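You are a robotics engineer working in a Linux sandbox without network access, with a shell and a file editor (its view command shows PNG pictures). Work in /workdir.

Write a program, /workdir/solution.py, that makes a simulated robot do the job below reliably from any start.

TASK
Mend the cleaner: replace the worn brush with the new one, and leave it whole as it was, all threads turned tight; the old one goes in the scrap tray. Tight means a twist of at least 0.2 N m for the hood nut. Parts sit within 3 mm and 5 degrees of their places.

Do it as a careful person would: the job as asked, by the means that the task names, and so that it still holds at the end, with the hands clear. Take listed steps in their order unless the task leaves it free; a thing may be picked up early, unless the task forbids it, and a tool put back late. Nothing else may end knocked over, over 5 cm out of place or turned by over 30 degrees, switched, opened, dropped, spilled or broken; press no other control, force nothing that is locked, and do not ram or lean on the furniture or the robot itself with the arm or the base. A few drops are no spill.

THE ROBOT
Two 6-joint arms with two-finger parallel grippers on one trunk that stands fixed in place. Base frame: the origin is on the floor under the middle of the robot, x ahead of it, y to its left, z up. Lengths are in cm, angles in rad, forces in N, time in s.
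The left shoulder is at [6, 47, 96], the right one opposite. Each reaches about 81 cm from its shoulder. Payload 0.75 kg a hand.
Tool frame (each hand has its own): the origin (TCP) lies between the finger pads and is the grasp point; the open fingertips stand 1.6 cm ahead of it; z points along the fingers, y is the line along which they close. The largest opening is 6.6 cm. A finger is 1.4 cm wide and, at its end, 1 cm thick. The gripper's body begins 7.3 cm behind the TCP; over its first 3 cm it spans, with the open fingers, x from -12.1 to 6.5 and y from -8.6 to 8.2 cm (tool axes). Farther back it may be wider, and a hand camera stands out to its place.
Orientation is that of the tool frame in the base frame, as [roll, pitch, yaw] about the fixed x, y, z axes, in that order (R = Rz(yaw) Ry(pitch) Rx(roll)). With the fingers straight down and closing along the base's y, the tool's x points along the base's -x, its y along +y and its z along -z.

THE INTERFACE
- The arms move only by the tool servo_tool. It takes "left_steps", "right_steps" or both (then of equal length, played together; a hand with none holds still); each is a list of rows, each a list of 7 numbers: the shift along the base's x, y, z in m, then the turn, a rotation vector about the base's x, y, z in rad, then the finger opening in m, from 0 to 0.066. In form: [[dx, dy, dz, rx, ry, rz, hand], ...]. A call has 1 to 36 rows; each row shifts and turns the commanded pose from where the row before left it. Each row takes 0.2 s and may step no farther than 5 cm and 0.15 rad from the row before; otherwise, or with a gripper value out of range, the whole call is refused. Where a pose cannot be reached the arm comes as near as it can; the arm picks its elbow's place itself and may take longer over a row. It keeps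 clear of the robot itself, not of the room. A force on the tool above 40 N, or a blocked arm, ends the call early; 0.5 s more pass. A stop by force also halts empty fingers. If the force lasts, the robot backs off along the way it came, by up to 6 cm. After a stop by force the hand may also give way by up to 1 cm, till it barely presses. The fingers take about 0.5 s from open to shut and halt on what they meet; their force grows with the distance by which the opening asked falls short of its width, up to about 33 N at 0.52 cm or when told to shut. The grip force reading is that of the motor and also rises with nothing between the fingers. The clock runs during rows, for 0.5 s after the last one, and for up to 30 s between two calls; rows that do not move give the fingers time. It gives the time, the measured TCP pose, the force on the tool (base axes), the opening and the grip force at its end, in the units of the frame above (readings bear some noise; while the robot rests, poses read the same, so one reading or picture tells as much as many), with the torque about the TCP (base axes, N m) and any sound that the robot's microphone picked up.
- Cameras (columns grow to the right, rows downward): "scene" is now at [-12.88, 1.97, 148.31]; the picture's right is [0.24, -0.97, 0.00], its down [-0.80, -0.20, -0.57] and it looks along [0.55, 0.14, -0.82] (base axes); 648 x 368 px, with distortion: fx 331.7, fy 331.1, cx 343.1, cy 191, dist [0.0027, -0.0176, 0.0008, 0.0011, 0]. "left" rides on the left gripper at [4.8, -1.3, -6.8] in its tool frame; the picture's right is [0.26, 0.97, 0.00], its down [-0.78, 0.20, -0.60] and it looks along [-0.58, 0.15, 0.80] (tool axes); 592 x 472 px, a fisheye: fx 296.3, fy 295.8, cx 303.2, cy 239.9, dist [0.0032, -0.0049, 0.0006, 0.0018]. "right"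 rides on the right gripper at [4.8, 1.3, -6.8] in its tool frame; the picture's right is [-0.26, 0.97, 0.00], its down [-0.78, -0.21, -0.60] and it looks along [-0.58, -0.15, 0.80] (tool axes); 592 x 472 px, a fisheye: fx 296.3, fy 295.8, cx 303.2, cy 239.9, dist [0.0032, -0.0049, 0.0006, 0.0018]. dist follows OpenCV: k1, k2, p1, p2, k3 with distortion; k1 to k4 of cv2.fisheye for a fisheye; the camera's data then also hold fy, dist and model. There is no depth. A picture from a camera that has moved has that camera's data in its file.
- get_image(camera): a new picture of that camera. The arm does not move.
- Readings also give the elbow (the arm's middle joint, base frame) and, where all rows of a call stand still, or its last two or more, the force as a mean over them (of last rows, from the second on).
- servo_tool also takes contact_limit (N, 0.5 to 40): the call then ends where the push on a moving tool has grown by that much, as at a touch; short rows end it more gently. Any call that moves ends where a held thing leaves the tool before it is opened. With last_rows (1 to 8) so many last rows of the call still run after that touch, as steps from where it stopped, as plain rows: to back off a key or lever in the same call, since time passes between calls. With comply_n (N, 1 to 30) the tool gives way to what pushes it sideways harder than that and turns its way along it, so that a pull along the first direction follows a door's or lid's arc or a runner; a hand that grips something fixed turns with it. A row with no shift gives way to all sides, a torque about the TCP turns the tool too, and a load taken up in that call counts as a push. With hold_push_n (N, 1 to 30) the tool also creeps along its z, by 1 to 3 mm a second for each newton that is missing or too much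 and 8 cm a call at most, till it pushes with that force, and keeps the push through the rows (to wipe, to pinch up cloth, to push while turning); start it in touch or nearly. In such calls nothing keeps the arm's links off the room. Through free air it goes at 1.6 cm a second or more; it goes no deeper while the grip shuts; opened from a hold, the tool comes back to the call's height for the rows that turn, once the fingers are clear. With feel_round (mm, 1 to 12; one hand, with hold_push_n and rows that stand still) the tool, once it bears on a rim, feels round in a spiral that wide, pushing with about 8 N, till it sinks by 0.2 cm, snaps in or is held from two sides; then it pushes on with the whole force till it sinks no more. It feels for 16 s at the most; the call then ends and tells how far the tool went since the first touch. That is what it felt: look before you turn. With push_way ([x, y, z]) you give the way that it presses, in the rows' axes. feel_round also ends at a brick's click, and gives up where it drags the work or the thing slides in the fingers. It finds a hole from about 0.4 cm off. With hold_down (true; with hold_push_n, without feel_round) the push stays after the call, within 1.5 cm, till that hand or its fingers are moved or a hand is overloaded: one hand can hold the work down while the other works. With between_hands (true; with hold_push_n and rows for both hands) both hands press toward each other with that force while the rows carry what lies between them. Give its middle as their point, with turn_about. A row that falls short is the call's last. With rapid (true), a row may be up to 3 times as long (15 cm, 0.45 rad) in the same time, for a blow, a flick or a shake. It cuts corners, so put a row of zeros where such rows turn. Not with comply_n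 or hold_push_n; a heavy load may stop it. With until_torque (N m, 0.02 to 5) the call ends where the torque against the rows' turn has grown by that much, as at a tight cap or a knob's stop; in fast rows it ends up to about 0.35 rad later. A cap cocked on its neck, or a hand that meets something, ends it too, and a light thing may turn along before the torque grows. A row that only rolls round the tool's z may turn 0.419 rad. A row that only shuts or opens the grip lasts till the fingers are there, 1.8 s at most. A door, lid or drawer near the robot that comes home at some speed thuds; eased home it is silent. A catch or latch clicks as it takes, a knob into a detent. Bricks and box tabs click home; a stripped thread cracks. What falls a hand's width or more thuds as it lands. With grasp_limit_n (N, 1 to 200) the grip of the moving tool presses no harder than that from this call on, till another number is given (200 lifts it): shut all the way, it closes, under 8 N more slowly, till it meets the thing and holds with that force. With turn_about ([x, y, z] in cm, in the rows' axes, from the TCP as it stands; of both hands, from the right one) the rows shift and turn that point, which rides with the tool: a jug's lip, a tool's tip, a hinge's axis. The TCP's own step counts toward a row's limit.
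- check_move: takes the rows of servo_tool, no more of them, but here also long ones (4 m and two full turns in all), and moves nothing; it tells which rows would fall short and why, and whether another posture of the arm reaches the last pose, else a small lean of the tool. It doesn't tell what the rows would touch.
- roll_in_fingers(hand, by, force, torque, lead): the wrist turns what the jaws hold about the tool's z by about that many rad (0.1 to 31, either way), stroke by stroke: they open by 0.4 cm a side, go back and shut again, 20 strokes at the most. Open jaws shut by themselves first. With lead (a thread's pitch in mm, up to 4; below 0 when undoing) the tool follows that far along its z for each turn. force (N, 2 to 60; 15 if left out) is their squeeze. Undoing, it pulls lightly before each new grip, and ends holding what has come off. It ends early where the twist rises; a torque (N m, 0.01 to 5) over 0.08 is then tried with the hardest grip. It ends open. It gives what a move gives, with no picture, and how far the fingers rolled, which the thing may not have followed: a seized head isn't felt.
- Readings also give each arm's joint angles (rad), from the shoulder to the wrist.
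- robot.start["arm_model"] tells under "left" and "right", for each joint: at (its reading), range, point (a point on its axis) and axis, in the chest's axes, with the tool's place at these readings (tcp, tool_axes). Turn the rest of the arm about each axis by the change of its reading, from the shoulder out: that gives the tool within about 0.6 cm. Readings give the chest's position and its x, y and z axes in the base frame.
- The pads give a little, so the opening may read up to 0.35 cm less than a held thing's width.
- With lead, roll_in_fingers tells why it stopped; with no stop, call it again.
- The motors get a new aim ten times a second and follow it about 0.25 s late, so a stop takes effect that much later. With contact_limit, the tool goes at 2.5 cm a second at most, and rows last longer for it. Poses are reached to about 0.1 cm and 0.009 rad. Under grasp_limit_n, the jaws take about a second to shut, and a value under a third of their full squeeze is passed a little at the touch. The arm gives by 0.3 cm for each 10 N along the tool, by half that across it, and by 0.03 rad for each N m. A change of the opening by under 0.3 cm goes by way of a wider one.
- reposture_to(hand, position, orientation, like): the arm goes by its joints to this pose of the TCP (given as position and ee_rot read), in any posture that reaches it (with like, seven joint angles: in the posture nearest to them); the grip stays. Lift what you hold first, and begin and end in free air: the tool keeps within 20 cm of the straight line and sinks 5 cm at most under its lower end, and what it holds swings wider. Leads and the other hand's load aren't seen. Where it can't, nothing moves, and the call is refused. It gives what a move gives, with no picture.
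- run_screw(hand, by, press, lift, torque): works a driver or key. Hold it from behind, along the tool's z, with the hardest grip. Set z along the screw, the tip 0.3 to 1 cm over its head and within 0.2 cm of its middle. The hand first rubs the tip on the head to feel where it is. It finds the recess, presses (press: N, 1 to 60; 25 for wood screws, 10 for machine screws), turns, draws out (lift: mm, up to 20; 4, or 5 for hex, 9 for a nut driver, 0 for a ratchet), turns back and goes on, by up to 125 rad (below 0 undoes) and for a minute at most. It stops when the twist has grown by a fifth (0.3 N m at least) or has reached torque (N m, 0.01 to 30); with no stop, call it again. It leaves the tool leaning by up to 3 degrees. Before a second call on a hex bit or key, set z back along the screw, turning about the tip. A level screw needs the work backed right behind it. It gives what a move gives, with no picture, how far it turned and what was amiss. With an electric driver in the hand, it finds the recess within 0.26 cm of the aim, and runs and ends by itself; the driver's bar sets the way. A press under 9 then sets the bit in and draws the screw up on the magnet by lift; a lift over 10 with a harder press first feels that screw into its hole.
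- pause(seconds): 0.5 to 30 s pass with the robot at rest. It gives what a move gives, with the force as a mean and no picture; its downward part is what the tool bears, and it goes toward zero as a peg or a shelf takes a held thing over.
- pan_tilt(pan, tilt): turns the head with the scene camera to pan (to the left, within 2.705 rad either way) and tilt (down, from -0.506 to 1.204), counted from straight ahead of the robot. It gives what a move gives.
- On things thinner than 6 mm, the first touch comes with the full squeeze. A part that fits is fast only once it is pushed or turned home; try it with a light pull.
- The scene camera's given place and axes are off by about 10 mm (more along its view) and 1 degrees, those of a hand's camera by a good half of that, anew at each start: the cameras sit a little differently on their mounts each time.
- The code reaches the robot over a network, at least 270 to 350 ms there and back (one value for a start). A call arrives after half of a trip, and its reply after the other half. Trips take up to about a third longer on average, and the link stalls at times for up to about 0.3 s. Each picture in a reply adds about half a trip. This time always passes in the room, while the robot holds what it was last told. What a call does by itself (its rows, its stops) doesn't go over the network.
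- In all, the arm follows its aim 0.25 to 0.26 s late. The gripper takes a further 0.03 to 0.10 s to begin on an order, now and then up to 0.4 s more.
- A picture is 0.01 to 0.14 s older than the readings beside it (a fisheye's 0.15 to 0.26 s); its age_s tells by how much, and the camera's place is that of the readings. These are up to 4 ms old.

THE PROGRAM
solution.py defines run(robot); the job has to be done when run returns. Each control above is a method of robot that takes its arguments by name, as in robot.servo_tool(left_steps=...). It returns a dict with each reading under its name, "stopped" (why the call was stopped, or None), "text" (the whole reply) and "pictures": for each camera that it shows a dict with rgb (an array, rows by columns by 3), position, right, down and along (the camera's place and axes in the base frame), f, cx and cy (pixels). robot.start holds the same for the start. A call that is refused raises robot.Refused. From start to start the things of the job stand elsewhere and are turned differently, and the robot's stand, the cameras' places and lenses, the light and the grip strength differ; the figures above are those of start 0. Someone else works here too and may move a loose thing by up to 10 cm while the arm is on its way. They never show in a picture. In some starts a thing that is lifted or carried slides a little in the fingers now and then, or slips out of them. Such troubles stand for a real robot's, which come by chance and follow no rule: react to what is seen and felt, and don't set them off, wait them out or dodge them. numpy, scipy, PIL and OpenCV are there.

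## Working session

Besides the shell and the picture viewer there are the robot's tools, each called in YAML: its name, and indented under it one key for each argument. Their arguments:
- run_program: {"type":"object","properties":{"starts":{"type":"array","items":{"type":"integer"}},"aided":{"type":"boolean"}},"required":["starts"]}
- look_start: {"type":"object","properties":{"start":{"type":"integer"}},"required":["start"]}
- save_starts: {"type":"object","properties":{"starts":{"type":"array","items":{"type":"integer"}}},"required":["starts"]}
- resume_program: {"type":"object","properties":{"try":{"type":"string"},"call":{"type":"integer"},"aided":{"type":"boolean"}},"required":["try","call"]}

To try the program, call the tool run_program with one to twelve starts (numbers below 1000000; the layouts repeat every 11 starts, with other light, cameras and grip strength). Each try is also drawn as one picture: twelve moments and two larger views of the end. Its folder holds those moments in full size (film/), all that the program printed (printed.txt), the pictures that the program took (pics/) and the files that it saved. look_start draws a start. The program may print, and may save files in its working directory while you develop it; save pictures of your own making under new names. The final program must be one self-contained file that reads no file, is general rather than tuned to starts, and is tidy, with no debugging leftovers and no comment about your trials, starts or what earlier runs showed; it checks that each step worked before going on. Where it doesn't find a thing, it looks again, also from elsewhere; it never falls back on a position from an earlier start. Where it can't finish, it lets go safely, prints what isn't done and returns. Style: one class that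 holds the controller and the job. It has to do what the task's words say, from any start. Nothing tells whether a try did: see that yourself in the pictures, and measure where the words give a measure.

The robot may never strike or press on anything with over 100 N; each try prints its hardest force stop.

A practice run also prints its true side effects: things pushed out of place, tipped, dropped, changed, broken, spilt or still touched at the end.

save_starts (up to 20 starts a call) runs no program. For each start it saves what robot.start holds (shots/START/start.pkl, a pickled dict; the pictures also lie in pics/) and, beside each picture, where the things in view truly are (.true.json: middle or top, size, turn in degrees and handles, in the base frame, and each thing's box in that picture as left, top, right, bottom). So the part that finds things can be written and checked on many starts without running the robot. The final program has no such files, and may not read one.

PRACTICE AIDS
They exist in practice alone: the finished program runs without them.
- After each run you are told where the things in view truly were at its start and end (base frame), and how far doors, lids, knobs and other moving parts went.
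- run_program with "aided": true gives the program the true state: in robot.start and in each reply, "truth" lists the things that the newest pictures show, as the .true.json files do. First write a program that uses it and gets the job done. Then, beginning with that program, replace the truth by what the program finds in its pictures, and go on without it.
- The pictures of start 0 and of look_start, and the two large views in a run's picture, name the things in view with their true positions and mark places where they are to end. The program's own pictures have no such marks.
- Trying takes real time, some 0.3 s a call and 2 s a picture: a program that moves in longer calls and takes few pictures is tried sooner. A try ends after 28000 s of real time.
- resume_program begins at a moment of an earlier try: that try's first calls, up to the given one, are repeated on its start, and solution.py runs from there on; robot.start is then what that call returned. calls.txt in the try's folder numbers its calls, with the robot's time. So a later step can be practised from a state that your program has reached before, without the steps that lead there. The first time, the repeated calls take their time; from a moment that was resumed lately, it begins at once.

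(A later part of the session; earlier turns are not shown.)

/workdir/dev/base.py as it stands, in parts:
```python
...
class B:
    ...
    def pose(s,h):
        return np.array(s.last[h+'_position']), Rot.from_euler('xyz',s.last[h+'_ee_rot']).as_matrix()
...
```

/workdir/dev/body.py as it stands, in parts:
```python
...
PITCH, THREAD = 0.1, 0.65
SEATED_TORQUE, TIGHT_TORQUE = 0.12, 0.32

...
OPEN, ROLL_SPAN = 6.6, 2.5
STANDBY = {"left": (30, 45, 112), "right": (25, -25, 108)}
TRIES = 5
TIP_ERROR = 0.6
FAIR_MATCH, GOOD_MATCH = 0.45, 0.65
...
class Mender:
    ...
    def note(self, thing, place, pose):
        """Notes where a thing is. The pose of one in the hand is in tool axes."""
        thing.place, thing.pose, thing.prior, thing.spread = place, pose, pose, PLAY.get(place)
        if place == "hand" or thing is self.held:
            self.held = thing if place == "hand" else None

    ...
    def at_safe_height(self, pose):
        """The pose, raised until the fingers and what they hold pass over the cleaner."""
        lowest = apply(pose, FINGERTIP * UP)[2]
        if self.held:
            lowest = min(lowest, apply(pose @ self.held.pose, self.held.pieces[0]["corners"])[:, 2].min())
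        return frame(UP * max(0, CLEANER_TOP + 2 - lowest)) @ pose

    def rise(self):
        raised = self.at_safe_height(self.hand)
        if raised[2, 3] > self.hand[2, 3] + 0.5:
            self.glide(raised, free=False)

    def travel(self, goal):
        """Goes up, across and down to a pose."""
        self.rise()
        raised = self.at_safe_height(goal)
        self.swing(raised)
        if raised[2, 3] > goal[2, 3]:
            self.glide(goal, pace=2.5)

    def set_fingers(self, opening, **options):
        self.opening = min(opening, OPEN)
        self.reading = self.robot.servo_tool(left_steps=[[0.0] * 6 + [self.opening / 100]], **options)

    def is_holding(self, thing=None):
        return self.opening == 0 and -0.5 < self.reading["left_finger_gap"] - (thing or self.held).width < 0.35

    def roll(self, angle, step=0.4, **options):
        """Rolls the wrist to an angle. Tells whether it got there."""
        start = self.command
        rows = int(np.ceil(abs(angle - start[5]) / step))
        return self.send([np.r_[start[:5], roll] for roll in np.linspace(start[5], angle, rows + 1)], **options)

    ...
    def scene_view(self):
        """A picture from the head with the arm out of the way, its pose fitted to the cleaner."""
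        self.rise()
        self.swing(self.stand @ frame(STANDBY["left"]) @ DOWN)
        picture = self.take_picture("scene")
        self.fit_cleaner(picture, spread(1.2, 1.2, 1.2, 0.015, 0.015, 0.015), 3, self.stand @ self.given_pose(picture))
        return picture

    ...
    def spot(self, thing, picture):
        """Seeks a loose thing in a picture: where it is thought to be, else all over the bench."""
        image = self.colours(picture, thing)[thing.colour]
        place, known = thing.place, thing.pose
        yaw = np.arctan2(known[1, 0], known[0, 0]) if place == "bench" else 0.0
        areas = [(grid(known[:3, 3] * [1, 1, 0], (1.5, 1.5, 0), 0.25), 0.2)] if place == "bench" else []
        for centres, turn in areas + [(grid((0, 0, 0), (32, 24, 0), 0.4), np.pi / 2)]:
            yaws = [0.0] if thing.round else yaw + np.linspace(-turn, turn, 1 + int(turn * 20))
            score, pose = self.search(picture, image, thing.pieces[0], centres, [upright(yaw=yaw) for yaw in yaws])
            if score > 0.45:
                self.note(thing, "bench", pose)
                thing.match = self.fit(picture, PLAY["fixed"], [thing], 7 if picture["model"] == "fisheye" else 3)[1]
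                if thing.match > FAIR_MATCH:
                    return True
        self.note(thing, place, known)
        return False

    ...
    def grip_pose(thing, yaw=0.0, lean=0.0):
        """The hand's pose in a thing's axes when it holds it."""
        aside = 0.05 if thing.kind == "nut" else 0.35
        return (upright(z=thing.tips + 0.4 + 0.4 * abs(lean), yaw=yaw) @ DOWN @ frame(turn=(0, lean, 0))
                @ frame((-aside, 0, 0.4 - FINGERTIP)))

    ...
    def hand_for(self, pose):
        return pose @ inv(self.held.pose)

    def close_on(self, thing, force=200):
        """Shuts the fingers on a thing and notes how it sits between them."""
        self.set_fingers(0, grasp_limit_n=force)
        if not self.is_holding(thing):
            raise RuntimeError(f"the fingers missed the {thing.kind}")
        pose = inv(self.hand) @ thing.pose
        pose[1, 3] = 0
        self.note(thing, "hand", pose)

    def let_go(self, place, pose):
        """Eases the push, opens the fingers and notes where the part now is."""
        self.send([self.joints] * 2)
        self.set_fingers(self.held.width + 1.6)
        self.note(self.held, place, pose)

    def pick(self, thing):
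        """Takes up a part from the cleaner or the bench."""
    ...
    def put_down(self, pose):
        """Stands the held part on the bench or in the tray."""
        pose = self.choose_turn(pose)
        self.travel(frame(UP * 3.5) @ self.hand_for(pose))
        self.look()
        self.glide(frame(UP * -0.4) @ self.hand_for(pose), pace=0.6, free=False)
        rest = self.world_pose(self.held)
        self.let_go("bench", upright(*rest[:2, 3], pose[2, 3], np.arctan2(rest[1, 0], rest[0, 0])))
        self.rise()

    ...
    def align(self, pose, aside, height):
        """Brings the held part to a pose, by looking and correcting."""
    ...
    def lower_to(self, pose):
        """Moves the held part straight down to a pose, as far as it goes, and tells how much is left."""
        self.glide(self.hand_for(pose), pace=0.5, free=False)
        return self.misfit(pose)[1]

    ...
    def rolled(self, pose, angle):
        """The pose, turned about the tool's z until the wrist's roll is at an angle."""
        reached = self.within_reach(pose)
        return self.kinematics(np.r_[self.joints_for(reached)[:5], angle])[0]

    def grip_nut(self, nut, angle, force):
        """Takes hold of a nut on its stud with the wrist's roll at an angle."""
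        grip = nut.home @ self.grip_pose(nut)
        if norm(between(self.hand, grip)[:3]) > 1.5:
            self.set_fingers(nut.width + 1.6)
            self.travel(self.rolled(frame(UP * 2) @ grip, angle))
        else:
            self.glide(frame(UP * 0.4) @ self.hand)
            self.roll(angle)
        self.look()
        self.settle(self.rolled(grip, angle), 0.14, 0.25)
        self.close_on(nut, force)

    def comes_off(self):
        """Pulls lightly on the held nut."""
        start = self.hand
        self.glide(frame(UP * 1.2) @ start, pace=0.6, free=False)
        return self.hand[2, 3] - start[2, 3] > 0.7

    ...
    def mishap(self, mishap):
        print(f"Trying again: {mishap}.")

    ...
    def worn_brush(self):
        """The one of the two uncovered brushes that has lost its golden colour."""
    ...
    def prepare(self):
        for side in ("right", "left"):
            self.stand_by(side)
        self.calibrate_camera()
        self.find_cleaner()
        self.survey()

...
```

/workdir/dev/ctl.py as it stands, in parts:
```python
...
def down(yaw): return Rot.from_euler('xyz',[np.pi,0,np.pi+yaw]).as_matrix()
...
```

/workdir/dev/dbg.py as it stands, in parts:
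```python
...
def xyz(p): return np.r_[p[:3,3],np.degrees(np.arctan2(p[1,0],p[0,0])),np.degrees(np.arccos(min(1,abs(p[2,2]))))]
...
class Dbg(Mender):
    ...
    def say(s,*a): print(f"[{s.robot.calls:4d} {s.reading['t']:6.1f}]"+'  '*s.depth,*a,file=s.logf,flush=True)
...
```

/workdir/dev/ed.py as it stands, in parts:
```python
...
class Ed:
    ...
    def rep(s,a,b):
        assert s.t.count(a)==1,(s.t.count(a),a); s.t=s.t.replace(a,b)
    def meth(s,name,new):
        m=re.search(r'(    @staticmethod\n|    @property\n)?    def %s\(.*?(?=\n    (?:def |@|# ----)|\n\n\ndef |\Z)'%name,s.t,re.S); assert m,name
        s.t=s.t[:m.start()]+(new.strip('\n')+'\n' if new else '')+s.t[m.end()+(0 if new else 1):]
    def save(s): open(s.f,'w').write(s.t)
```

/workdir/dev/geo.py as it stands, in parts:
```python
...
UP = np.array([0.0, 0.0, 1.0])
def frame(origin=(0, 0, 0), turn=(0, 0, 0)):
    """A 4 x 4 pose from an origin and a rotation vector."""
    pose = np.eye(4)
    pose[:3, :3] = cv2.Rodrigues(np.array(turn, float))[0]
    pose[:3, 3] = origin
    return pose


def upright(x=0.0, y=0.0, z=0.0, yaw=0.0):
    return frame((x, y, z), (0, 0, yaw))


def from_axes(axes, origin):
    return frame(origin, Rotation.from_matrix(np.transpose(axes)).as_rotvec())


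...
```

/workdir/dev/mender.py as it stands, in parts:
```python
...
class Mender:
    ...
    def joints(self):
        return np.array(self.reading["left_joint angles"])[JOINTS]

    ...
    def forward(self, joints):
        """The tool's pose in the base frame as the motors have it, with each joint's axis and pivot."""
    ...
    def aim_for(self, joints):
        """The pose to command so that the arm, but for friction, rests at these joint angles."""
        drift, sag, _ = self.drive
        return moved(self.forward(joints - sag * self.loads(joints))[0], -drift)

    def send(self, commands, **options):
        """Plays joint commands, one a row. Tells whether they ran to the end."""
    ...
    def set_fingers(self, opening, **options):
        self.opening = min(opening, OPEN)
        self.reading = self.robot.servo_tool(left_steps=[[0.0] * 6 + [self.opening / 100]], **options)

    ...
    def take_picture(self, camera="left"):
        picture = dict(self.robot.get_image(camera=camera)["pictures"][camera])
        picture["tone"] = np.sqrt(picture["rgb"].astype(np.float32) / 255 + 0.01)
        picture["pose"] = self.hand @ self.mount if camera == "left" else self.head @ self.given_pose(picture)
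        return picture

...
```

```bash
cd /workdir; cat dev/dbg.py; cat dev/x_tight.py; cat dev/ed.py; cat dev/off.py; cat dev/mont.py; cat dev/showlog.py; cat dev/build.sh; nproc
```

```text
import os
os.environ.setdefault('OMP_NUM_THREADS','1')
import sys, json, pickle, time, traceback, functools, warnings
from mender import *
import mender
np.set_printoptions(precision=2, suppress=True, linewidth=220)
CFG=json.load(open('/workdir/dev/cfg.json')) if os.path.exists('/workdir/dev/cfg.json') else {}
class Proxy:
    def __init__(s,r): s._r=r; s.calls=0; s.start=r.start; s.Refused=r.Refused; s.truth={}; s.on=None
    def __getattr__(s,n):
        f=getattr(s._r,n)
        def g(*a,**k):
            s.calls+=1; out=f(*a,**k)
            if s.on: s.on(n,k,out)
            return out
        return g
def xyz(p): return np.r_[p[:3,3],np.degrees(np.arctan2(p[1,0],p[0,0])),np.degrees(np.arccos(min(1,abs(p[2,2]))))]
def overlay(m,pic,name):
    im=cv2.resize((255*(pic['rgb'][...,::-1]/255.)**0.8).astype(np.uint8),None,fx=1.5,fy=1.5,interpolation=cv2.INTER_CUBIC)
    sc=m.screens(pic)
    for t in m.things:
        if not t.place: continue
        P=m.world_pose(t,pic['pose']); pts=m.visible_edges(pic,t,P,sc)[0]
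        if not len(pts): continue
        for u in project(pic,apply(inv(pic['pose'])@P,pts)):
            q=(u+.5)*1.5-.5; cv2.circle(im,(int(q[0]*16),int(q[1]*16)),14,{'hand':(255,0,255),'bench':(0,255,255)}.get(t.place,(0,255,0)),-1,cv2.LINE_AA,4)
    cv2.imwrite(name,im,[cv2.IMWRITE_JPEG_QUALITY,80])
class Dbg(Mender):
    depth=0; lastpic=None; step=0
    def __init__(s,robot):
        s.logf=open('log.txt','w'); os.makedirs('ov',exist_ok=True); p=Proxy(robot); p.on=s.on_call; s.seen={}
        if CFG.get('resume'):
            d=pickle.load(open(CFG['resume'],'rb')); p.calls=d.pop('calls'); p.start=d.pop('start'); s.__dict__.update(d); s.robot=p
            for t in s.things: vars(t).update(PARTS[t.kind])
        else: super().__init__(p)
    def say(s,*a): print(f"[{s.robot.calls:4d} {s.reading['t']:6.1f}]"+'  '*s.depth,*a,file=s.logf,flush=True)
    def on_call(s,n,k,out):
        snd=[l for l in out.get('text','').split('\n') if any(w in l.lower() for w in('sound','thud','click','crack','heard'))]
        if out.get('stopped') or snd: s.say('!!',n,out.get('stopped'),snd)
        if CFG.get('truth'):
            seen={}
            for t in out.get('truth') or []:
                if 'centre' not in t or t['name'] in('leaflet','hold-down bar'): continue
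                c=np.array(t['centre'],float); nm=t['name']
                if nm=='brush hood' and not hasattr(s,'W'): s.W=inv(upright(*np.round(c[:2],1),74,np.pi/4))
                if hasattr(s,'W'): seen.setdefault(nm,[]).append((*np.round(apply(s.W,c),2).tolist(),round((t['yaw']+135+180)%360-180,1),t.get('tilt')))
            for nm,v in seen.items():
                if s.seen.get(nm)!=v and not(s.held and s.held.kind.split()[-1] in nm and not CFG.get('truth')>1): s.say('   TRUE',nm,v)
                s.seen[nm]=v
    def state(s): return {k:v for k,v in s.__dict__.items() if k not in('robot','logf','lastpic','depth')}
    def ckpt(s):
        d=s.state(); d['calls']=s.robot.calls; d['start']={k:v for k,v in s.robot.start.items() if k!='pictures'}; pickle.dump(d,open(f'ck{s.step:02d}_{s.robot.calls}.pkl','wb')); s.say('== step',s.step)
    def take_picture(s,camera='left'):
        pic=super().take_picture(camera); pic['n']=s.robot.calls
        if CFG.get('pkl',1):
            d=s.state(); d['pic']={k:v for k,v in pic.items() if k not in('tone','rgb')}; d['png']=cv2.imencode('.png',pic['rgb'])[1]
            d['things']=[{k:v for k,v in vars(t).items() if k!='pieces'} for t in s.things]; d['held']=[t is s.held for t in s.things]
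            for k in('base','hood','guard','bridge','nuts','brushes','new_brush','tray'): d.pop(k)
            pickle.dump(d,open(f"ov/{pic['n']:04d}.pkl",'wb'))
        return pic
    def look(s,*a,**k):
        h=s.hand; pic=super().look(*a,**k); d=between(h,s.hand)
        s.say('look m=%.2f'%pic['match'],'hand',xyz(s.hand),'corr',d[:3],'%.1fdeg'%np.degrees(norm(d[3:])),*(['held m=%.2f'%s.held.match,s.held.pose[:3,3],np.degrees(between(DOWN,s.held.pose)[3:]) if not s.held.round else np.degrees(s.held.pose[:2,2]),'at',xyz(s.world_pose(s.held))] if s.held else []))
        overlay(s,pic,f"ov/{pic['n']:04d}.jpg"); return pic
    def spot(s,thing,pic):
        r=super().spot(thing,pic); s.say('spot',thing.kind,r,'m=%.2f'%getattr(thing,'match',0),xyz(thing.pose)); overlay(s,pic,f"ov/{pic['n']:04d}.jpg"); return r
    def fit_cleaner(s,pic,*a,**k):
        r=super().fit_cleaner(pic,*a,**k)
        if k or pic['model']!='fisheye': s.say('fitc m=%.2f'%pic['match'],pic['pose'][:3,3]); overlay(s,pic,f"ov/{pic['n']:04d}.jpg")
        return r
    def search(s,*a,**k):
        t=time.process_time(); r=super().search(*a,**k); s.say('search %.2f'%r[0],None if r[1] is None else xyz(r[1]),'%.1fs'%(time.process_time()-t)); return r
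    def follow(s,path,free=True):
        try: super().follow(path,free)
        finally:
            G=s.kinematics(path[-1])[0]; s.say('move' if free else 'push',len(path),xyz(G),'err',between(G,s.hand)[:3],'dq',1e3*(s.joints-path[-1]),'F',np.array(s.reading['left_force']),'gap',s.reading['left_finger_gap'])
    def roll(s,angle,*a,**k):
        r=super().roll(angle,*a,**k); s.say('roll',angle,k,'->%.3f'%s.joints[5],xyz(s.hand),'M',np.array(s.reading['left_moment']),'gap',s.reading['left_finger_gap']); return r
    def set_fingers(s,o,**k):
        super().set_fingers(o,**k); s.say('fingers',o,k,s.reading['left_finger_gap'],s.reading['left_finger_force'],xyz(s.hand))
    def mishap(s,e): s.say('MISHAP',e); print('mishap',e)
    def steps(s):
        stack=[*s.nuts,s.guard,s.hood,s.bridge]
        def worn(): s.worn=s.worn_brush(); s.new_brush.home=s.worn.home
        return [s.prepare]+[functools.partial(s.bring,t,s.park) for t in stack]+[worn,lambda:s.bring(s.worn,s.scrap)]+[functools.partial(s.bring,t,s.screw_on if t.kind=='nut' else s.fit_on) for t in [s.new_brush,*stack[::-1]]]+([s.finish] if hasattr(s,'finish') else [])
    def mend(s):
        for s.step,f in list(enumerate(s.steps()))[s.step:CFG.get('until',99)]: s.ckpt(); f()
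        s.step+=1; s.ckpt()
def traced(name):
    def g(s,*a,**k):
        s.say('>',name,*[x.kind for x in a if hasattr(x,'kind')]); s.depth+=1
        try: r=getattr(super(Dbg,s),name)(*a,**k)
        finally: s.depth-=1
        if name=='calibrate_camera': s.say('mount',s.mount[:3,3],cv2.Rodrigues(s.mount[:3,:3])[0].ravel().round(4).tolist())
        if name.startswith('sight'): s.say('stand',r,xyz(inv(s.stand)))
        if name=='plan_parking': s.say('parking',xyz(a[0].parking))
        if name=='worn_brush': s.say('worn',xyz(r.home))
        return r
    setattr(Dbg,name,g)
for n in 'calibrate_camera sight_cleaner_from_head sight_cleaner_from_hand scene_view find plan_parking pick put_down scrap align fit_on unscrew screw_on worn_brush tighten'.split():
    if hasattr(Mender,n): traced(n)
def run(robot):
    t=time.time(); m=Dbg(robot)
    try:
        if CFG.get('exp'):
            import importlib; importlib.import_module(CFG['exp']).go(m)
        else: m.mend()
        print('done')
    except Exception as e:
        m.say(traceback.format_exc()); print('FAILED at step',m.step,repr(e))
    print('calls',m.robot.calls,'t',m.reading['t'],'real %.0f'%(time.time()-t),'cpu %.0f'%time.process_time())
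from mender import *
def go(m):
    m.prepare(); m.step=1; m.ckpt()
    nut=m.nuts[0]
    def mz(): r=m.reading; return np.array(r['left_moment'])@m.forward(m.joints)[0][:3,2]
    def creep(n,step):
        for i in range(n):
            m.send([m.command+[0,0,0,0,0,step]]*3); m.say('creep cmd %.4f q %.4f Mz %.3f'%(m.command[5],m.joints[5],mz()),m.reading.get('left_mean moment'))
    m.grip_nut(nut,0.0,200); m.ckpt(); m.take_picture()
    creep(14,0.01); m.take_picture(); m.say(m.reading['text'])
    m.roll(2.5); m.take_picture(); m.let_go('cleaner',nut.home)
    m.grip_nut(nut,2.5,10); m.roll(-2.5,until_torque=0.12); m.say('Mz',mz(),m.reading['text']); m.take_picture()
    m.set_fingers(0,grasp_limit_n=200); creep(12,-0.01); m.take_picture()
    m.let_go('cleaner',nut.home); m.rise(); m.look()
import re
class Ed:
    def __init__(s,f='/workdir/dev/body.py'): s.f=f; s.t=open(f).read()
    def rep(s,a,b):
        assert s.t.count(a)==1,(s.t.count(a),a); s.t=s.t.replace(a,b)
    def meth(s,name,new):
        m=re.search(r'(    @staticmethod\n|    @property\n)?    def %s\(.*?(?=\n    (?:def |@|# ----)|\n\n\ndef |\Z)'%name,s.t,re.S); assert m,name
        s.t=s.t[:m.start()]+(new.strip('\n')+'\n' if new else '')+s.t[m.end()+(0 if new else 1):]
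    def save(s): open(s.f,'w').write(s.t)
import sys,pickle,glob; sys.path.insert(0,'/workdir/dev')
from mender import *
from dbg import overlay,xyz
def load(f,cls=Mender):
    d=pickle.load(open(f,'rb')); m=cls.__new__(cls); pic=d.pop('pic'); pic['rgb']=cv2.imdecode(d.pop('png'),1); pic['tone']=np.sqrt(pic['rgb'].astype(np.float32)/255+.01)
    th=[SimpleNamespace(**{**t,**PARTS[t['kind']]}) for t in d['things']]; held=[t for t,h in zip(th,d['held']) if h]
    m.__dict__.update(d); m.things=th; m.held=held[0] if held else None
    m.base,m.hood,m.guard,m.bridge=th[:4]; m.nuts=th[4:6]; m.brushes=th[6:8]; m.new_brush,m.tray=th[8:10]
    for t in th:
        if not hasattr(t,'prior'): t.prior=t.pose
    return m,pic
import sys
from PIL import Image, ImageDraw
# mont.py out cols scale rot files...
out,cols,sc,rot=sys.argv[1],int(sys.argv[2]),float(sys.argv[3]),int(sys.argv[4])
ims=[]
for f in sys.argv[5:]:
    crop=None
    if ':' in f: f,c=f.split(':'); crop=tuple(map(int,c.split(',')))
    import glob; f=sorted(glob.glob(f))[0]
    im=Image.open(f).convert('RGB')
    if crop: im=im.crop(crop)
    im=im.resize((int(im.width*sc),int(im.height*sc)),Image.LANCZOS).rotate(rot,expand=True)
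    ImageDraw.Draw(im).text((3,3),f.split('/')[-1],fill=(255,255,0))
    ims.append(im)
W=max(i.width for i in ims);H=max(i.height for i in ims)
m=Image.new('RGB',(W*cols,H*((len(ims)+cols-1)//cols)))
for k,i in enumerate(ims): m.paste(i,((k%cols)*W,(k//cols)*H))
m.save(out)
import pickle,sys,numpy as np
np.set_printoptions(precision=2, suppress=True, linewidth=200)
am,log=pickle.load(open(sys.argv[1],'rb'))
rad=np.array([46,-28.3,0]); rad/=np.linalg.norm(rad); A=np.array([rad,[-rad[1],rad[0],0],[0,0,1]])
for tag,cmd,l in log:
    q=np.array(l['left_joint angles'])
    print('%-8s'%tag,l['t'],'err',A@(np.array(l['left_position'])-cmd),'F',(A@l['left_force']).round(0),'q',' '.join('%.3f'%a for a in q[[0,1,3,5]]))
#!/bin/bash
cd /workdir && cat dev/geo.py dev/body.py > dev/mender.py && python3 -m pyflakes dev/mender.py 2>/dev/null || python3 -c "import sys; sys.path.insert(0,'/workdir/dev'); import mender"
2
```

View /workdir/start0/pics/000_scene.png

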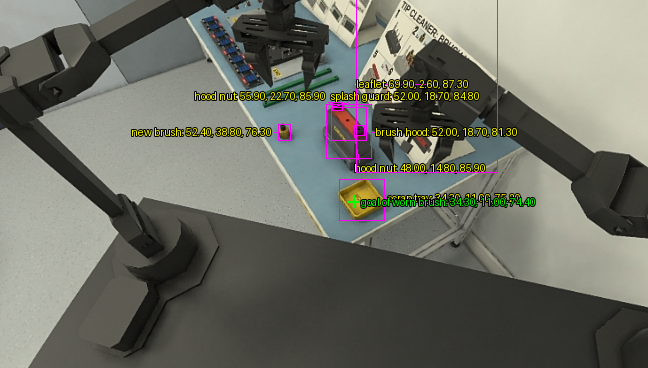

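```bash
cd /workdir; ls runs/020_start0 runs/020_start0/ov; cat runs/020_start0/log.txt | cut -c1-230 | tail -75
```

```text
runs/020_start0:
calls.txt
ck01_21.pkl
ck01_27.pkl
film
film.png
log.txt
ov
pics
printed.txt
solution.py

runs/020_start0/ov:
0004.pkl
0006.pkl
0008.pkl
0010.pkl
0011.jpg
0011.pkl
0013.jpg
0013.pkl
0015.jpg
0015.pkl
0017.jpg
0017.pkl
0019.jpg
0019.pkl
0021.jpg
0021.pkl
0025.jpg
0025.pkl
0028.pkl
0043.pkl
0045.pkl
0050.jpg
0050.pkl
0054.pkl
0068.pkl
0072.jpg
0072.pkl
left_position: [48.09, 14.65, 87.0]
left_ee_rot: [3.131, 0.002, 2.606]
left_force: [11.9, -8.5, 3.4]
left_mean force: [11.73, -9.18, 3.03]
left_moment: [0.35, 0.21, -0.09]
left_finger_gap: 2.39
left_finger_force: 33.1
left_joint angles: [0.658, 0.71, 0.0, 1.126, -0.012, 1.306, 0.126]
left_elbow: [25.0, 31.96, 114.71]
right_position: [25.0, -25.01, 107.51]
right_ee_rot: [-3.129, -0.013, 3.14]
right_force: [0.6, -0.1, -0.1]
right_mean force: [0.5, 1.05, 0.04]
right_moment: [-0.01, -0.04, -0.01]
right_finger_gap: 6.63
right_finger_force: 0.0
right_joint angles: [0.859, -0.215, 0.0, 1.754, 0.002, 1.62, 0.859]
right_elbow: [5.68, -47.53, 126.64]
left joints allow a turn about the tool's z of: [3.142, -2.793]
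chest position: [-0.02, -0.01, 96.07]
chest axes: [[1.0, 0.0, 0.0001], [0.0, 1.0, 0.0], [-0.0001, 0.0, 1.0]]
head pan, tilt: [0.246, 0.962]
[  44   77.1]    TRUE hood nut [(5.59, 0.07, 11.9, 0.0, 0), (-5.59, 0.07, 11.9, 142.0, 0)]
[  44   79.8] roll 2.5 {} ->2.494 [  -5.58    0.08   13.28 -121.02    0.51] M [-0.15 -0.01  0.  ] gap 2.38
[  47   83.4] fingers 4.1 {} 4.1 0.1 [  -5.58    0.12   13.28 -120.9     0.52]
[  48   85.6] move 3 [  -5.58    0.12   13.68 -120.9     0.52] err [-0.04  0.05 -0.17] dq [ 1.    4.31 -2.05 -1.03  3.74  3.11] F [ 9.6 -7.1  0.1] gap 4.1
[  49   86.8] roll 2.5 {} ->2.499 [  -5.64    0.18   13.59 -120.78    0.66] M [0.11 0.04 0.01] gap 4.1
[  50   86.8] look m=0.87 hand [  -5.64    0.13   13.6  -120.81    0.65] corr [ 0.   -0.06  0.01] 0.1deg
[  51   89.8] move 3 [  -5.54   -0.     13.3  -120.5     0.34] err [-0.08 -0.01  0.15] dq [ 3.31 -0.66 -3.93 -4.68  5.78  3.  ] F [ 0.5 -0.7 -0.1] gap 4.1
[  52   92.0] fingers 0 {'grasp_limit_n': 10} 2.44 9.0 [  -5.61   -0.09   13.45 -120.59    0.65]
[  53   92.0] !! servo_tool stopped in row 14 (left hand): the torque grew by the amount asked; the commanded pose is now the measured one []
[  53   92.0]    TRUE hood nut [(5.59, 0.07, 11.9, 0.0, 0), (-5.59, 0.07, 11.9, 4.0, 0)]
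[  53   96.8] roll -2.5 {'until_torque': 0.12} ->-1.803 [-5.7   0.03 13.19 -7.15  0.55] M [ 0.11  0.3  -0.08] gap 2.43
[  53   96.8] Mz 0.08255822962846436 t: 96.8
left_position: [47.95, 14.7, 86.95]
left_ee_rot: [-3.137, -0.007, 0.673]
left_force: [0.9, 0.1, -0.3]
left_moment: [0.11, 0.3, -0.08]
left_finger_gap: 2.43
left_finger_force: 8.4
left_joint angles: [0.66, 0.707, 0.0, 1.136, -0.009, 1.3, -1.803]
left_elbow: [25.23, 32.29, 115.04]
right_position: [25.0, -25.02, 107.53]
right_ee_rot: [-3.129, -0.013, 3.14]
right_force: [0.9, 0.6, 0.1]
right_moment: [0.04, 0.0, -0.06]
right_finger_gap: 6.63
right_finger_force: 0.1
right_joint angles: [0.859, -0.216, 0.0, 1.754, 0.002, 1.62, 0.859]
right_elbow: [5.61, -47.47, 126.71]
left joints allow a turn about the tool's z of: [1.222, -4.712]
chest position: [-0.0, -0.01, 96.07]
chest axes: [[1.0, 0.0, -0.0001], [0.0, 1.0, 0.0], [0.0001, 0.0, 1.0]]
head pan, tilt: [0.246, 0.962]
stopped in row 14 (left hand): the torque grew by the amount asked; the commanded pose is now the measured one
[  54   96.8]    TRUE fitted brush [(1.77, 0.07, 6.7, 0.0, 0)]
[  55   98.2] fingers 0 {'grasp_limit_n': 200} 2.35 32.2 [-5.7   0.03 13.19 -6.92  0.55]
[  56   99.6] creep cmd -1.8130 q -1.7990 Mz -0.005 None
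[  57  100.9] creep cmd -1.8230 q -1.8010 Mz -0.059 None
[  58  102.3] creep cmd -1.8330 q -1.8080 Mz -0.084 None
[  59  103.7] creep cmd -1.8430 q -1.8150 Mz -0.130 None
[  60  105.1] creep cmd -1.8530 q -1.8190 Mz -0.101 None
[  61  105.1]    TRUE hood nut [(5.59, 0.07, 11.9, 0.0, 0), (-5.59, 0.07, 11.9, 3.0, 0)]
[  61  106.5] creep cmd -1.8630 q -1.8360 Mz -0.144 None
[  62  107.9] creep cmd -1.8730 q -1.8410 Mz -0.130 None
[  63  109.3] creep cmd -1.8830 q -1.8470 Mz -0.163 None
[  64  109.3]    TRUE hood nut [(5.59, 0.07, 11.9, 0.0, 0), (-5.59, 0.07, 11.9, 2.0, 0)]
[  64  110.7] creep cmd -1.8930 q -1.8570 Mz -0.131 None
[  65  112.0] creep cmd -1.9030 q -1.8680 Mz -0.101 None
[  66  112.0]    TRUE hood nut [(5.59, 0.07, 11.9, 0.0, 0), (-5.59, 0.07, 11.9, 1.0, 0)]
[  66  113.4] creep cmd -1.9130 q -1.8780 Mz -0.131 None
[  67  114.8] creep cmd -1.9230 q -1.8900 Mz -0.129 None
[  70  118.5] fingers 4.1 {} 4.05 0.1 [ -5.7    0.04  13.17 -12.06   0.77]
[  71  121.1] push 5 [ -5.7    0.04  16.2  -12.06   0.77] err [-0.01  0.12 -0.6 ] dq [ 0.    8.92  4.42 -0.12 -2.33 14.52] F [ 1.4 -1.6 -3.2] gap 4.05
[  72  121.1] look m=0.78 hand [ -5.74   0.16  15.62 -10.96   1.16] corr [-0.03 -0.01  0.02] 0.3deg
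```

```bash
cd /workdir; cat > dev/x_tight2.py <<'E'
from mender import *
def go(m):
    m.reading=m.robot._r.start; m.opening=0; m.command=m.joints; m.aim=m.aim_for(m.command)
    def mz(): r=m.reading; return np.array(r['left_moment'])@m.forward(m.joints)[0][:3,2]
    def creep(n,step,lim=9):
        for i in range(n):
            m.send([m.command+[0,0,0,0,0,step]]*2); m.say('creep cmd %.4f q %.4f Mz %.3f'%(m.command[5],m.joints[5],mz()),m.reading['left_finger_gap'],xyz(m.hand))
            if i%2: m.take_picture()
            if abs(mz())>lim: break
    creep(24,-0.03,0.55)
    creep(24,0.03)
    m.set_fingers(4.1)
E
echo '{"exp":"x_tight2","truth":2,"pkl":0,"resume":"/workdir/runs/020_start0/ck01_27.pkl"}' > dev/cfg.json; cat solution.py; sed -n 60,72p runs/020_start0/calls.txt | cut -c1-200
```

```text
import sys
sys.path.insert(0, '/workdir/dev')
from dbg import run
60 105.1 s servo_tool
61 106.5 s servo_tool
62 107.9 s servo_tool
63 109.3 s servo_tool
64 110.7 s servo_tool
65 112.0 s servo_tool
66 113.4 s servo_tool
67 114.8 s servo_tool
68 115.1 s get_image
69 116.4 s servo_tool
70 118.5 s servo_tool
71 121.1 s servo_tool
72 121.4 s get_image
```

resume_program:
  try: "020_start0"
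  call: 67
  aided: true

```text
start 0: the program ran to its end; ended at 114 s after 1 calls; force stops 0; side effects: bu nut1 is still touched; picture: runs/021_start0/film.png
truly, at the start (base frame, cm): new brush middle [52.4, 38.8, 76.3], turned 24.0 degrees; brush hood middle [52.0, 18.7, 81.3], turned -135.0 degrees; splash guard middle [52.0, 18.7, 84.8], turned -135.0 degrees; hood nut middle [55.9, 22.7, 85.9], turned -135.0 degrees; hood nut middle [48.0, 14.8, 85.9], turned -135.0 degrees; scrap top [34.3, 11.0, 74.4], turned -135.0 degrees; scrap tray middle [34.3, 11.0, 75.2], turned -135.0 degrees; leaflet middle [69.9, 2.6, 87.3], turned -142.0 degrees
truly, at the end (base frame, cm): new brush middle [52.4, 38.8, 76.3], turned 24.0 degrees; brush hood middle [52.0, 18.7, 81.3], turned -135.0 degrees; splash guard middle [52.0, 18.7, 84.8], turned -135.0 degrees; hood nut middle [55.9, 22.7, 85.9], turned -135.0 degrees; hood nut middle [48.0, 14.8, 85.9], turned -154.0 degrees; scrap top [34.3, 11.0, 74.4], turned -135.0 degrees; scrap tray middle [34.3, 11.0, 75.2], turned -135.0 degrees; leaflet middle [69.9, 2.6, 87.3], turned -142.0 degrees; hold-down bar middle [73.2, 40.0, 74.6], turned -46.0 degrees; hold-down bar middle [76.7, 43.5, 74.6], turned -45.0 degrees
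FAILED at step 1 NameError("name 'xyz' is not defined")
calls 28 t 114.0 real 2 cpu 1
```

```bash
cd /workdir; sed -i '1a from dbg import xyz' dev/x_tight2.py
```

```text
(no output)
```

resume_program:
  try: "020_start0"
  call: 67
  aided: true

```text
start 0: the program ran to its end; ended at 183 s after 73 calls; force stops 0; side effects: none; picture: runs/022_start0/film.png
truly, at the start (base frame, cm): new brush middle [52.4, 38.8, 76.3], turned 24.0 degrees; brush hood middle [52.0, 18.7, 81.3], turned -135.0 degrees; splash guard middle [52.0, 18.7, 84.8], turned -135.0 degrees; hood nut middle [55.9, 22.7, 85.9], turned -135.0 degrees; hood nut middle [48.0, 14.8, 85.9], turned -135.0 degrees; scrap top [34.3, 11.0, 74.4], turned -135.0 degrees; scrap tray middle [34.3, 11.0, 75.2], turned -135.0 degrees; leaflet middle [69.9, 2.6, 87.3], turned -142.0 degrees
truly, at the end (base frame, cm): fitted brush middle [53.2, 20.0, 80.7], turned -135.0 degrees; new brush middle [52.4, 38.8, 76.3], turned 24.0 degrees; bearing bridge middle [52.0, 18.7, 83.7], turned -135.0 degrees; brush hood middle [52.0, 18.7, 81.3], turned -135.0 degrees; splash guard middle [52.0, 18.7, 84.8], turned -135.0 degrees; hood nut middle [55.9, 22.7, 85.9], turned -135.0 degrees; hood nut middle [48.0, 14.8, 85.9], turned -132.0 degrees; scrap top [34.3, 11.0, 74.4], turned -135.0 degrees; scrap tray middle [34.3, 11.0, 75.2], turned -135.0 degrees; leaflet middle [69.9, 2.6, 87.3], turned -142.0 degrees; hold-down bar middle [73.2, 40.0, 74.6], turned -46.0 degrees; hold-down bar middle [76.7, 43.5, 74.6], turned -45.0 degrees
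done
calls 100 t 182.8 real 142 cpu 4
```

```bash
cd /workdir; cut -c1-150 runs/022_start0/log.txt
```

```text
[  28  112.8]    TRUE fitted brush [(1.77, 0.07, 6.7, 0.0, 0)]
[  28  112.8]    TRUE hood nut [(5.59, 0.07, 11.9, 0.0, 0), (-5.59, 0.07, 11.9, -19.0, 0)]
[  28  114.0] creep cmd -2.6200 q -2.6150 Mz -0.301 2.42 [ -5.61   0.1   13.53 -53.52   0.48]
[  29  114.0]    TRUE hood nut [(5.59, 0.07, 11.9, 0.0, 0), (-5.59, 0.07, 11.9, -20.0, 0)]
[  29  115.2] creep cmd -2.6500 q -2.6480 Mz -0.271 2.42 [ -5.61   0.1   13.53 -55.41   0.48]
[  31  117.1] creep cmd -2.6800 q -2.6830 Mz -0.283 2.42 [ -5.61   0.08  13.59 -57.41   0.48]
[  32  117.1]    TRUE hood nut [(5.59, 0.07, 11.9, 0.0, 0), (-5.59, 0.07, 11.9, -21.0, 0)]
[  32  118.3] creep cmd -2.7100 q -2.7100 Mz -0.223 2.41 [ -5.61   0.08  13.59 -58.96   0.47]
[  34  120.2] creep cmd -2.7400 q -2.7420 Mz -0.223 2.39 [ -5.62   0.12  13.59 -60.8    0.45]
[  35  121.4] creep cmd -2.7700 q -2.7730 Mz -0.163 2.38 [ -5.62   0.12  13.59 -62.57   0.44]
[  37  121.4]    TRUE hood nut [(5.59, 0.07, 11.9, 0.0, 0), (-5.59, 0.07, 11.9, -22.0, 0)]
[  37  123.0] creep cmd -2.8000 q -2.8050 Mz -0.261 2.38 [ -5.61   0.07  13.64 -64.4    0.46]
[  38  124.2] creep cmd -2.8300 q -2.8290 Mz -0.263 2.31 [ -5.61   0.07  13.64 -65.78   0.46]
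[  40  125.8] creep cmd -2.8600 q -2.8520 Mz -0.313 2.31 [ -5.61   0.09  13.64 -67.1    0.44]
[  41  125.8]    TRUE hood nut [(5.59, 0.07, 11.9, 0.0, 0), (-5.59, 0.07, 11.9, -23.0, 0)]
[  41  127.0] creep cmd -2.8900 q -2.8760 Mz -0.363 2.31 [ -5.61   0.09  13.64 -68.47   0.43]
[  43  128.6] creep cmd -2.9200 q -2.9040 Mz -0.411 2.31 [ -5.61   0.09  13.59 -70.08   0.41]
[  44  128.6]    TRUE hood nut [(5.59, 0.07, 11.9, 0.0, 0), (-5.59, 0.07, 11.9, -25.0, 0)]
[  44  129.8] creep cmd -2.9500 q -2.9360 Mz -0.429 2.31 [ -5.61   0.09  13.59 -71.91   0.41]
[  46  129.8]    TRUE hood nut [(5.59, 0.07, 11.9, 0.0, 0), (-5.59, 0.07, 11.9, -26.0, 0)]
[  46  131.4] creep cmd -2.9800 q -2.9670 Mz -0.429 2.34 [ -5.61   0.09  13.59 -73.69   0.4 ]
[  47  131.4]    TRUE hood nut [(5.59, 0.07, 11.9, 0.0, 0), (-5.59, 0.07, 11.9, -27.0, 0)]
[  47  132.6] creep cmd -3.0100 q -2.9930 Mz -0.419 2.34 [ -5.61   0.08  13.64 -75.18   0.41]
[  49  132.6]    TRUE hood nut [(5.59, 0.07, 11.9, 0.0, 0), (-5.59, 0.07, 11.9, -28.0, 0)]
[  49  134.2] creep cmd -3.0400 q -3.0120 Mz -0.447 2.34 [ -5.61   0.06  13.64 -76.26   0.43]
[  50  135.4] creep cmd -3.0700 q -3.0190 Mz -0.386 2.34 [ -5.59   0.07  13.64 -76.68   0.48]
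[  52  137.0] creep cmd -3.1000 q -3.0260 Mz -0.355 2.34 [ -5.66   0.07  13.59 -77.23   0.58]
[  53  137.0]    TRUE hood nut [(5.59, 0.07, 11.9, 0.0, 0), (-5.59, 0.07, 11.9, -29.0, 0)]
[  53  138.2] creep cmd -3.1300 q -3.0300 Mz -0.284 2.34 [ -5.64   0.11  13.59 -77.77   1.04]
[  55  139.8] creep cmd -3.1600 q -3.0320 Mz -0.249 2.34 [ -5.65   0.11  13.59 -78.07   1.32]
[  56  141.0] creep cmd -3.1900 q -3.0330 Mz -0.201 2.35 [ -5.64   0.11  13.59 -78.44   1.81]
[  58  142.6] creep cmd -3.2200 q -3.0350 Mz -0.356 2.35 [ -5.61   0.13  13.54 -78.78   2.2 ]
[  59  143.8] creep cmd -3.2500 q -3.0350 Mz -0.273 2.35 [ -5.72   0.07  13.54 -79.09   2.48]
[  61  143.8]    TRUE hood nut [(5.59, 0.07, 11.9, 0.0, 0), (-5.59, 0.07, 11.9, -30.0, 0)]
[  61  145.4] creep cmd -3.2800 q -3.0370 Mz -0.242 2.35 [ -5.61   0.13  13.57 -79.41   2.97]
[  62  146.6] creep cmd -3.3100 q -3.0370 Mz -0.201 2.35 [ -5.68   0.08  13.64 -79.77   3.39]
[  64  148.2] creep cmd -3.2800 q -3.0350 Mz 0.011 2.35 [ -5.73   0.13  13.59 -79.82   3.54]
[  65  149.4] creep cmd -3.2500 q -3.0190 Mz 0.158 2.35 [ -5.7    0.15  13.59 -78.94   3.65]
[  67  149.4]    TRUE hood nut [(5.59, 0.07, 11.9, 0.0, 0), (-5.59, 0.07, 11.9, -29.0, 0)]
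[  67  151.1] creep cmd -3.2200 q -2.9880 Mz 0.173 2.38 [ -5.69   0.13  13.65 -77.16   3.66]
[  68  152.3] creep cmd -3.1900 q -2.9710 Mz 0.260 2.38 [ -5.7    0.17  13.65 -76.18   3.65]
[  70  153.9] creep cmd -3.1600 q -2.9480 Mz 0.361 2.38 [ -5.7    0.17  13.65 -74.86   3.66]
[  71  153.9]    TRUE hood nut [(5.59, 0.07, 11.9, 0.0, 0), (-5.59, 0.07, 11.9, -28.0, 0)]
[  71  155.1] creep cmd -3.1300 q -2.9180 Mz 0.265 2.38 [ -5.75   0.22  13.57 -73.19   3.66]
[  73  155.1]    TRUE hood nut [(5.59, 0.07, 11.9, 0.0, 0), (-5.59, 0.07, 11.9, -27.0, 0)]
[  73  156.7] creep cmd -3.1000 q -2.8940 Mz 0.421 2.38 [ -5.75   0.16  13.63 -71.82   3.67]
[  74  156.7]    TRUE hood nut [(5.59, 0.07, 11.9, 0.0, 0), (-5.59, 0.07, 11.9, -26.0, 0)]
[  74  157.9] creep cmd -3.0700 q -2.8590 Mz 0.380 2.38 [ -5.75   0.16  13.63 -69.82   3.68]
[  76  157.9]    TRUE hood nut [(5.59, 0.07, 11.9, 0.0, 0), (-5.59, 0.07, 11.9, -24.0, 0)]
[  76  159.5] creep cmd -3.0400 q -2.8260 Mz 0.292 2.38 [ -5.75   0.24  13.57 -67.9    3.7 ]
[  77  159.5]    TRUE hood nut [(5.59, 0.07, 11.9, 0.0, 0), (-5.59, 0.07, 11.9, -22.0, 0)]
[  77  160.7] creep cmd -3.0100 q -2.8000 Mz 0.350 2.38 [ -5.71   0.18  13.63 -66.45   3.81]
[  79  160.7]    TRUE hood nut [(5.59, 0.07, 11.9, 0.0, 0), (-5.59, 0.07, 11.9, -21.0, 0)]
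[  79  162.3] creep cmd -2.9800 q -2.7680 Mz 0.335 2.38 [ -5.71   0.19  13.57 -64.62   3.82]
[  80  162.3]    TRUE hood nut [(5.59, 0.07, 11.9, 0.0, 0), (-5.59, 0.07, 11.9, -19.0, 0)]
[  80  163.5] creep cmd -2.9500 q -2.7370 Mz 0.295 2.38 [ -5.71   0.18  13.63 -62.84   3.83]
[  82  163.5]    TRUE hood nut [(5.59, 0.07, 11.9, 0.0, 0), (-5.59, 0.07, 11.9, -17.0, 0)]
[  82  165.1] creep cmd -2.9200 q -2.7000 Mz 0.295 2.38 [ -5.71   0.18  13.63 -60.72   3.84]
[  83  165.1]    TRUE hood nut [(5.59, 0.07, 11.9, 0.0, 0), (-5.59, 0.07, 11.9, -15.0, 0)]
[  83  166.3] creep cmd -2.8900 q -2.6700 Mz 0.265 2.38 [ -5.75   0.15  13.67 -58.95   3.75]
[  85  166.3]    TRUE hood nut [(5.59, 0.07, 11.9, 0.0, 0), (-5.59, 0.07, 11.9, -13.0, 0)]
[  85  168.0] creep cmd -2.8600 q -2.6410 Mz 0.216 2.38 [ -5.75   0.17  13.56 -57.3    3.77]
[  86  168.0]    TRUE hood nut [(5.59, 0.07, 11.9, 0.0, 0), (-5.59, 0.07, 11.9, -12.0, 0)]
[  86  169.1] creep cmd -2.8300 q -2.6150 Mz 0.291 2.38 [ -5.75   0.21  13.56 -55.8    3.8 ]
[  88  169.1]    TRUE hood nut [(5.59, 0.07, 11.9, 0.0, 0), (-5.59, 0.07, 11.9, -10.0, 0)]
[  88  170.8] creep cmd -2.8000 q -2.5760 Mz 0.229 2.38 [ -5.75   0.21  13.56 -53.57   3.81]
[  89  170.8]    TRUE hood nut [(5.59, 0.07, 11.9, 0.0, 0), (-5.59, 0.07, 11.9, -8.0, 0)]
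[  89  171.9] creep cmd -2.7700 q -2.5460 Mz 0.167 2.38 [ -5.78   0.16  13.65 -51.79   3.78]
[  91  171.9]    TRUE hood nut [(5.59, 0.07, 11.9, 0.0, 0), (-5.59, 0.07, 11.9, -6.0, 0)]
[  91  173.6] creep cmd -2.7400 q -2.5150 Mz 0.190 2.38 [ -5.78   0.16  13.65 -50.01   3.79]
[  92  173.6]    TRUE hood nut [(5.59, 0.07, 11.9, 0.0, 0), (-5.59, 0.07, 11.9, -4.0, 0)]
[  92  174.8] creep cmd -2.7100 q -2.4820 Mz 0.230 2.38 [ -5.78   0.18  13.54 -48.13   3.83]
[  94  174.8]    TRUE hood nut [(5.59, 0.07, 11.9, 0.0, 0), (-5.59, 0.07, 11.9, -2.0, 0)]
[  94  176.4] creep cmd -2.6800 q -2.4520 Mz 0.220 2.38 [ -5.8    0.16  13.64 -46.39   3.75]
[  95  176.4]    TRUE hood nut [(5.59, 0.07, 11.9, 0.0, 0), (-5.59, 0.07, 11.9, -1.0, 0)]
[  95  177.6] creep cmd -2.6500 q -2.4260 Mz 0.136 2.38 [ -5.8    0.17  13.54 -44.91   3.79]
[  97  177.6]    TRUE hood nut [(5.59, 0.07, 11.9, 0.0, 0), (-5.59, 0.07, 11.9, 1.0, 0)]
[  97  179.2] creep cmd -2.6200 q -2.3950 Mz 0.125 2.38 [ -5.78   0.12  13.59 -43.02   3.77]
[  98  179.2]    TRUE hood nut [(5.59, 0.07, 11.9, 0.0, 0), (-5.59, 0.07, 11.9, 3.0, 0)]
[  98  180.4] creep cmd -2.5900 q -2.3650 Mz 0.094 2.38 [ -5.78   0.12  13.59 -41.3    3.78]
[ 100  182.8] fingers 4.1 {} 4.06 0.1 [ -5.78   0.12  13.59 -41.01   3.78]
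```

```bash
cd /workdir
cd dev; python3 - <<'E'
from ed import Ed
g=Ed('/workdir/dev/geo.py')
g.rep('''def from_axes(axes, origin):''','''def yaw_of(pose):
    return np.arctan2(pose[1, 0], pose[0, 0])


def from_axes(axes, origin):''')
g.save()
e=Ed()
e.rep("SEATED_TORQUE, TIGHT_TORQUE = 0.12, 0.32","SEATED_TORQUE, TIGHT_TORQUE = 0.14, 0.35")
e.rep('yaw = np.arctan2(known[1, 0], known[0, 0]) if place','yaw = yaw_of(known) if place')
e.rep('np.arctan2(rest[1, 0], rest[0, 0])','yaw_of(rest)')
e.rep('''    def close_on(self, thing, force=200):''','''    def close_on(self, thing):''')
e.rep("self.set_fingers(0, grasp_limit_n=force)","self.set_fingers(0)")
e.rep('''    def set_fingers(self, opening, **options):''','''    def set_fingers(self, opening):''')
e.rep("[self.opening / 100]], **options)","[self.opening / 100]])")
e.rep("def grip_nut(self, nut, angle, force):","def grip_nut(self, nut, angle):")
e.rep("self.close_on(nut, force)","self.close_on(nut)")
e.meth('unscrew','''
    @staticmethod
    def advance(nut, angle):
        """Notes that a nut has gone along its thread by a turn of some angle."""
        nut.home = upright(nut.home[0, 3], 0, np.clip(nut.home[2, 3] + PITCH * angle / (2 * np.pi), nut.seat, nut.seat + THREAD))

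    def unscrew(self, nut):
        for _ in range(STROKES):
            self.grip_nut(nut, -ROLL_SPAN)
            if not self.roll(ROLL_SPAN):
                raise RuntimeError(self.reading["stopped"])
            self.advance(nut, 2 * ROLL_SPAN)
            if self.comes_off():
                self.rise()
                return
            self.let_go("cleaner", nut.home)
        raise RuntimeError("a nut didn't come off")
''')
e.meth('screw_on','''
    def start_thread(self, nut):
        """Sets the held nut on its stud and turns it until a light pull no longer lifts it."""
        self.advance(nut, np.inf)
        for _ in range(TRIES):
            top = nut.home @ upright(yaw=yaw_of(self.rolled(nut.home @ self.grip_pose(nut), ROLL_SPAN) @ nut.pose))
            self.travel(self.at_safe_height(self.hand_for(top)))
            self.align(frame(UP * 0.65) @ top, 0.07, 0.25)
            self.lower_to(frame(UP * -0.8) @ top)
            self.roll(-ROLL_SPAN, 0.25)
            if not self.comes_off():
                self.advance(nut, -2 * ROLL_SPAN)
                self.let_go("cleaner", nut.home)
                return
        raise RuntimeError("a nut didn't take its thread")

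    def twist(self):
        """The torque (N m) with which the wrist turns the held nut down."""
        return -np.dot(self.reading["left_moment"], -self.forward(self.joints)[0][:3, 2]) * -1

    def turn_tight(self):
        """Turns the held nut on in small steps. Tells whether it has come tight."""
        twists = [0.0]
        while self.command[5] > -ROLL_SPAN - 0.3 and (len(twists) < 8 or max(twists[-3:]) > SEATED_TORQUE):
            self.roll(self.command[5] - 0.04)
            twists.append(self.twist())
            if np.mean(twists[-2:]) > TIGHT_TORQUE:
                return True
        return False

    def tighten(self, nut):
        """Runs a nut down its thread, stroke by stroke, until it is tight."""
        for _ in range(STROKES):
            self.grip_nut(nut, ROLL_SPAN)
            tight = nut.home[2, 3] < nut.seat + 0.01 and self.turn_tight()
            while not tight and self.command[5] > -ROLL_SPAN + 0.01:
                if not self.roll(-ROLL_SPAN, 0.2, until_torque=SEATED_TORQUE):
                    tight = self.turn_tight()
            self.advance(nut, -np.inf if tight else -2 * ROLL_SPAN)
            self.let_go("cleaner", nut.home)
            if tight:
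                self.rise()
                return
        raise RuntimeError("a nut didn't come tight")
''')
e.rep('''return -np.dot(self.reading["left_moment"], -self.forward(self.joints)[0][:3, 2]) * -1''','''return -np.dot(self.reading["left_moment"], self.forward(self.joints)[0][:3, 2])''')
e.rep("TRIES = 5\n","TRIES, STROKES = 5, 16\n")
e.meth('bring','''
    def persist(self, step, *arguments):
        """Does a step; after a mishap, begins it again."""
        for attempt in range(TRIES):
            try:
                return step(*arguments)
            except RuntimeError as mishap:
                self.mishap(mishap)
                if attempt == TRIES - 1:
                    raise
                if self.held and not self.is_holding():
                    self.note(self.held, None, self.held.home)
                self.rise()

    def bring(self, thing, action):
        """Takes a part, unless it is in the hand, and does something with it."""
        if thing.kind == "nut" and thing.place == "cleaner":
            self.unscrew(thing)
        elif thing is not self.held:
            self.pick(thing)
        action(thing)
''')
e.meth('take','')
e.meth('mend','''
    def finish(self):
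        self.rise()
        self.scene_view()

    def mend(self):
        self.prepare()
        for thing in (*self.nuts, self.guard, self.hood, self.bridge):
            self.persist(self.bring, thing, self.park)
        worn = self.worn_brush()
        self.persist(self.bring, worn, self.scrap)
        self.new_brush.home = worn.home
        for thing in (self.new_brush, self.bridge, self.hood, self.guard):
            self.persist(self.bring, thing, self.fit_on)
        for nut in self.nuts:
            self.persist(self.bring, nut, self.start_thread)
            self.persist(self.tighten, nut)
        self.finish()
''')
e.save()
d=Ed('/workdir/dev/dbg.py')
d.meth('steps','''
    def steps(s):
        P=functools.partial
        def worn(): s.worn=s.worn_brush(); s.new_brush.home=s.worn.home
        return ([s.prepare]+[P(s.persist,s.bring,t,s.park) for t in(*s.nuts,s.guard,s.hood,s.bridge)]+[worn,lambda:s.persist(s.bring,s.worn,s.scrap)]
            +[P(s.persist,s.bring,t,s.fit_on) for t in(s.new_brush,s.bridge,s.hood,s.guard)]
            +[f for n in s.nuts for f in(P(s.persist,s.bring,n,s.start_thread),P(s.persist,s.tighten,n))]+[s.finish])
''')
d.rep("unscrew screw_on worn_brush tighten","unscrew start_thread worn_brush tighten turn_tight")
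d.rep("'M',np.array(s.reading['left_moment'])","'twist %.2f'%s.twist()")
d.save()
E
./build.sh; echo '{"truth":1}' > cfg.json; grep -n "def twist" -A3 body.py
```

```text
872:    def twist(self):
873-        """The torque (N m) with which the wrist turns the held nut down."""
874-        return -np.dot(self.reading["left_moment"], self.forward(self.joints)[0][:3, 2])
875-
```

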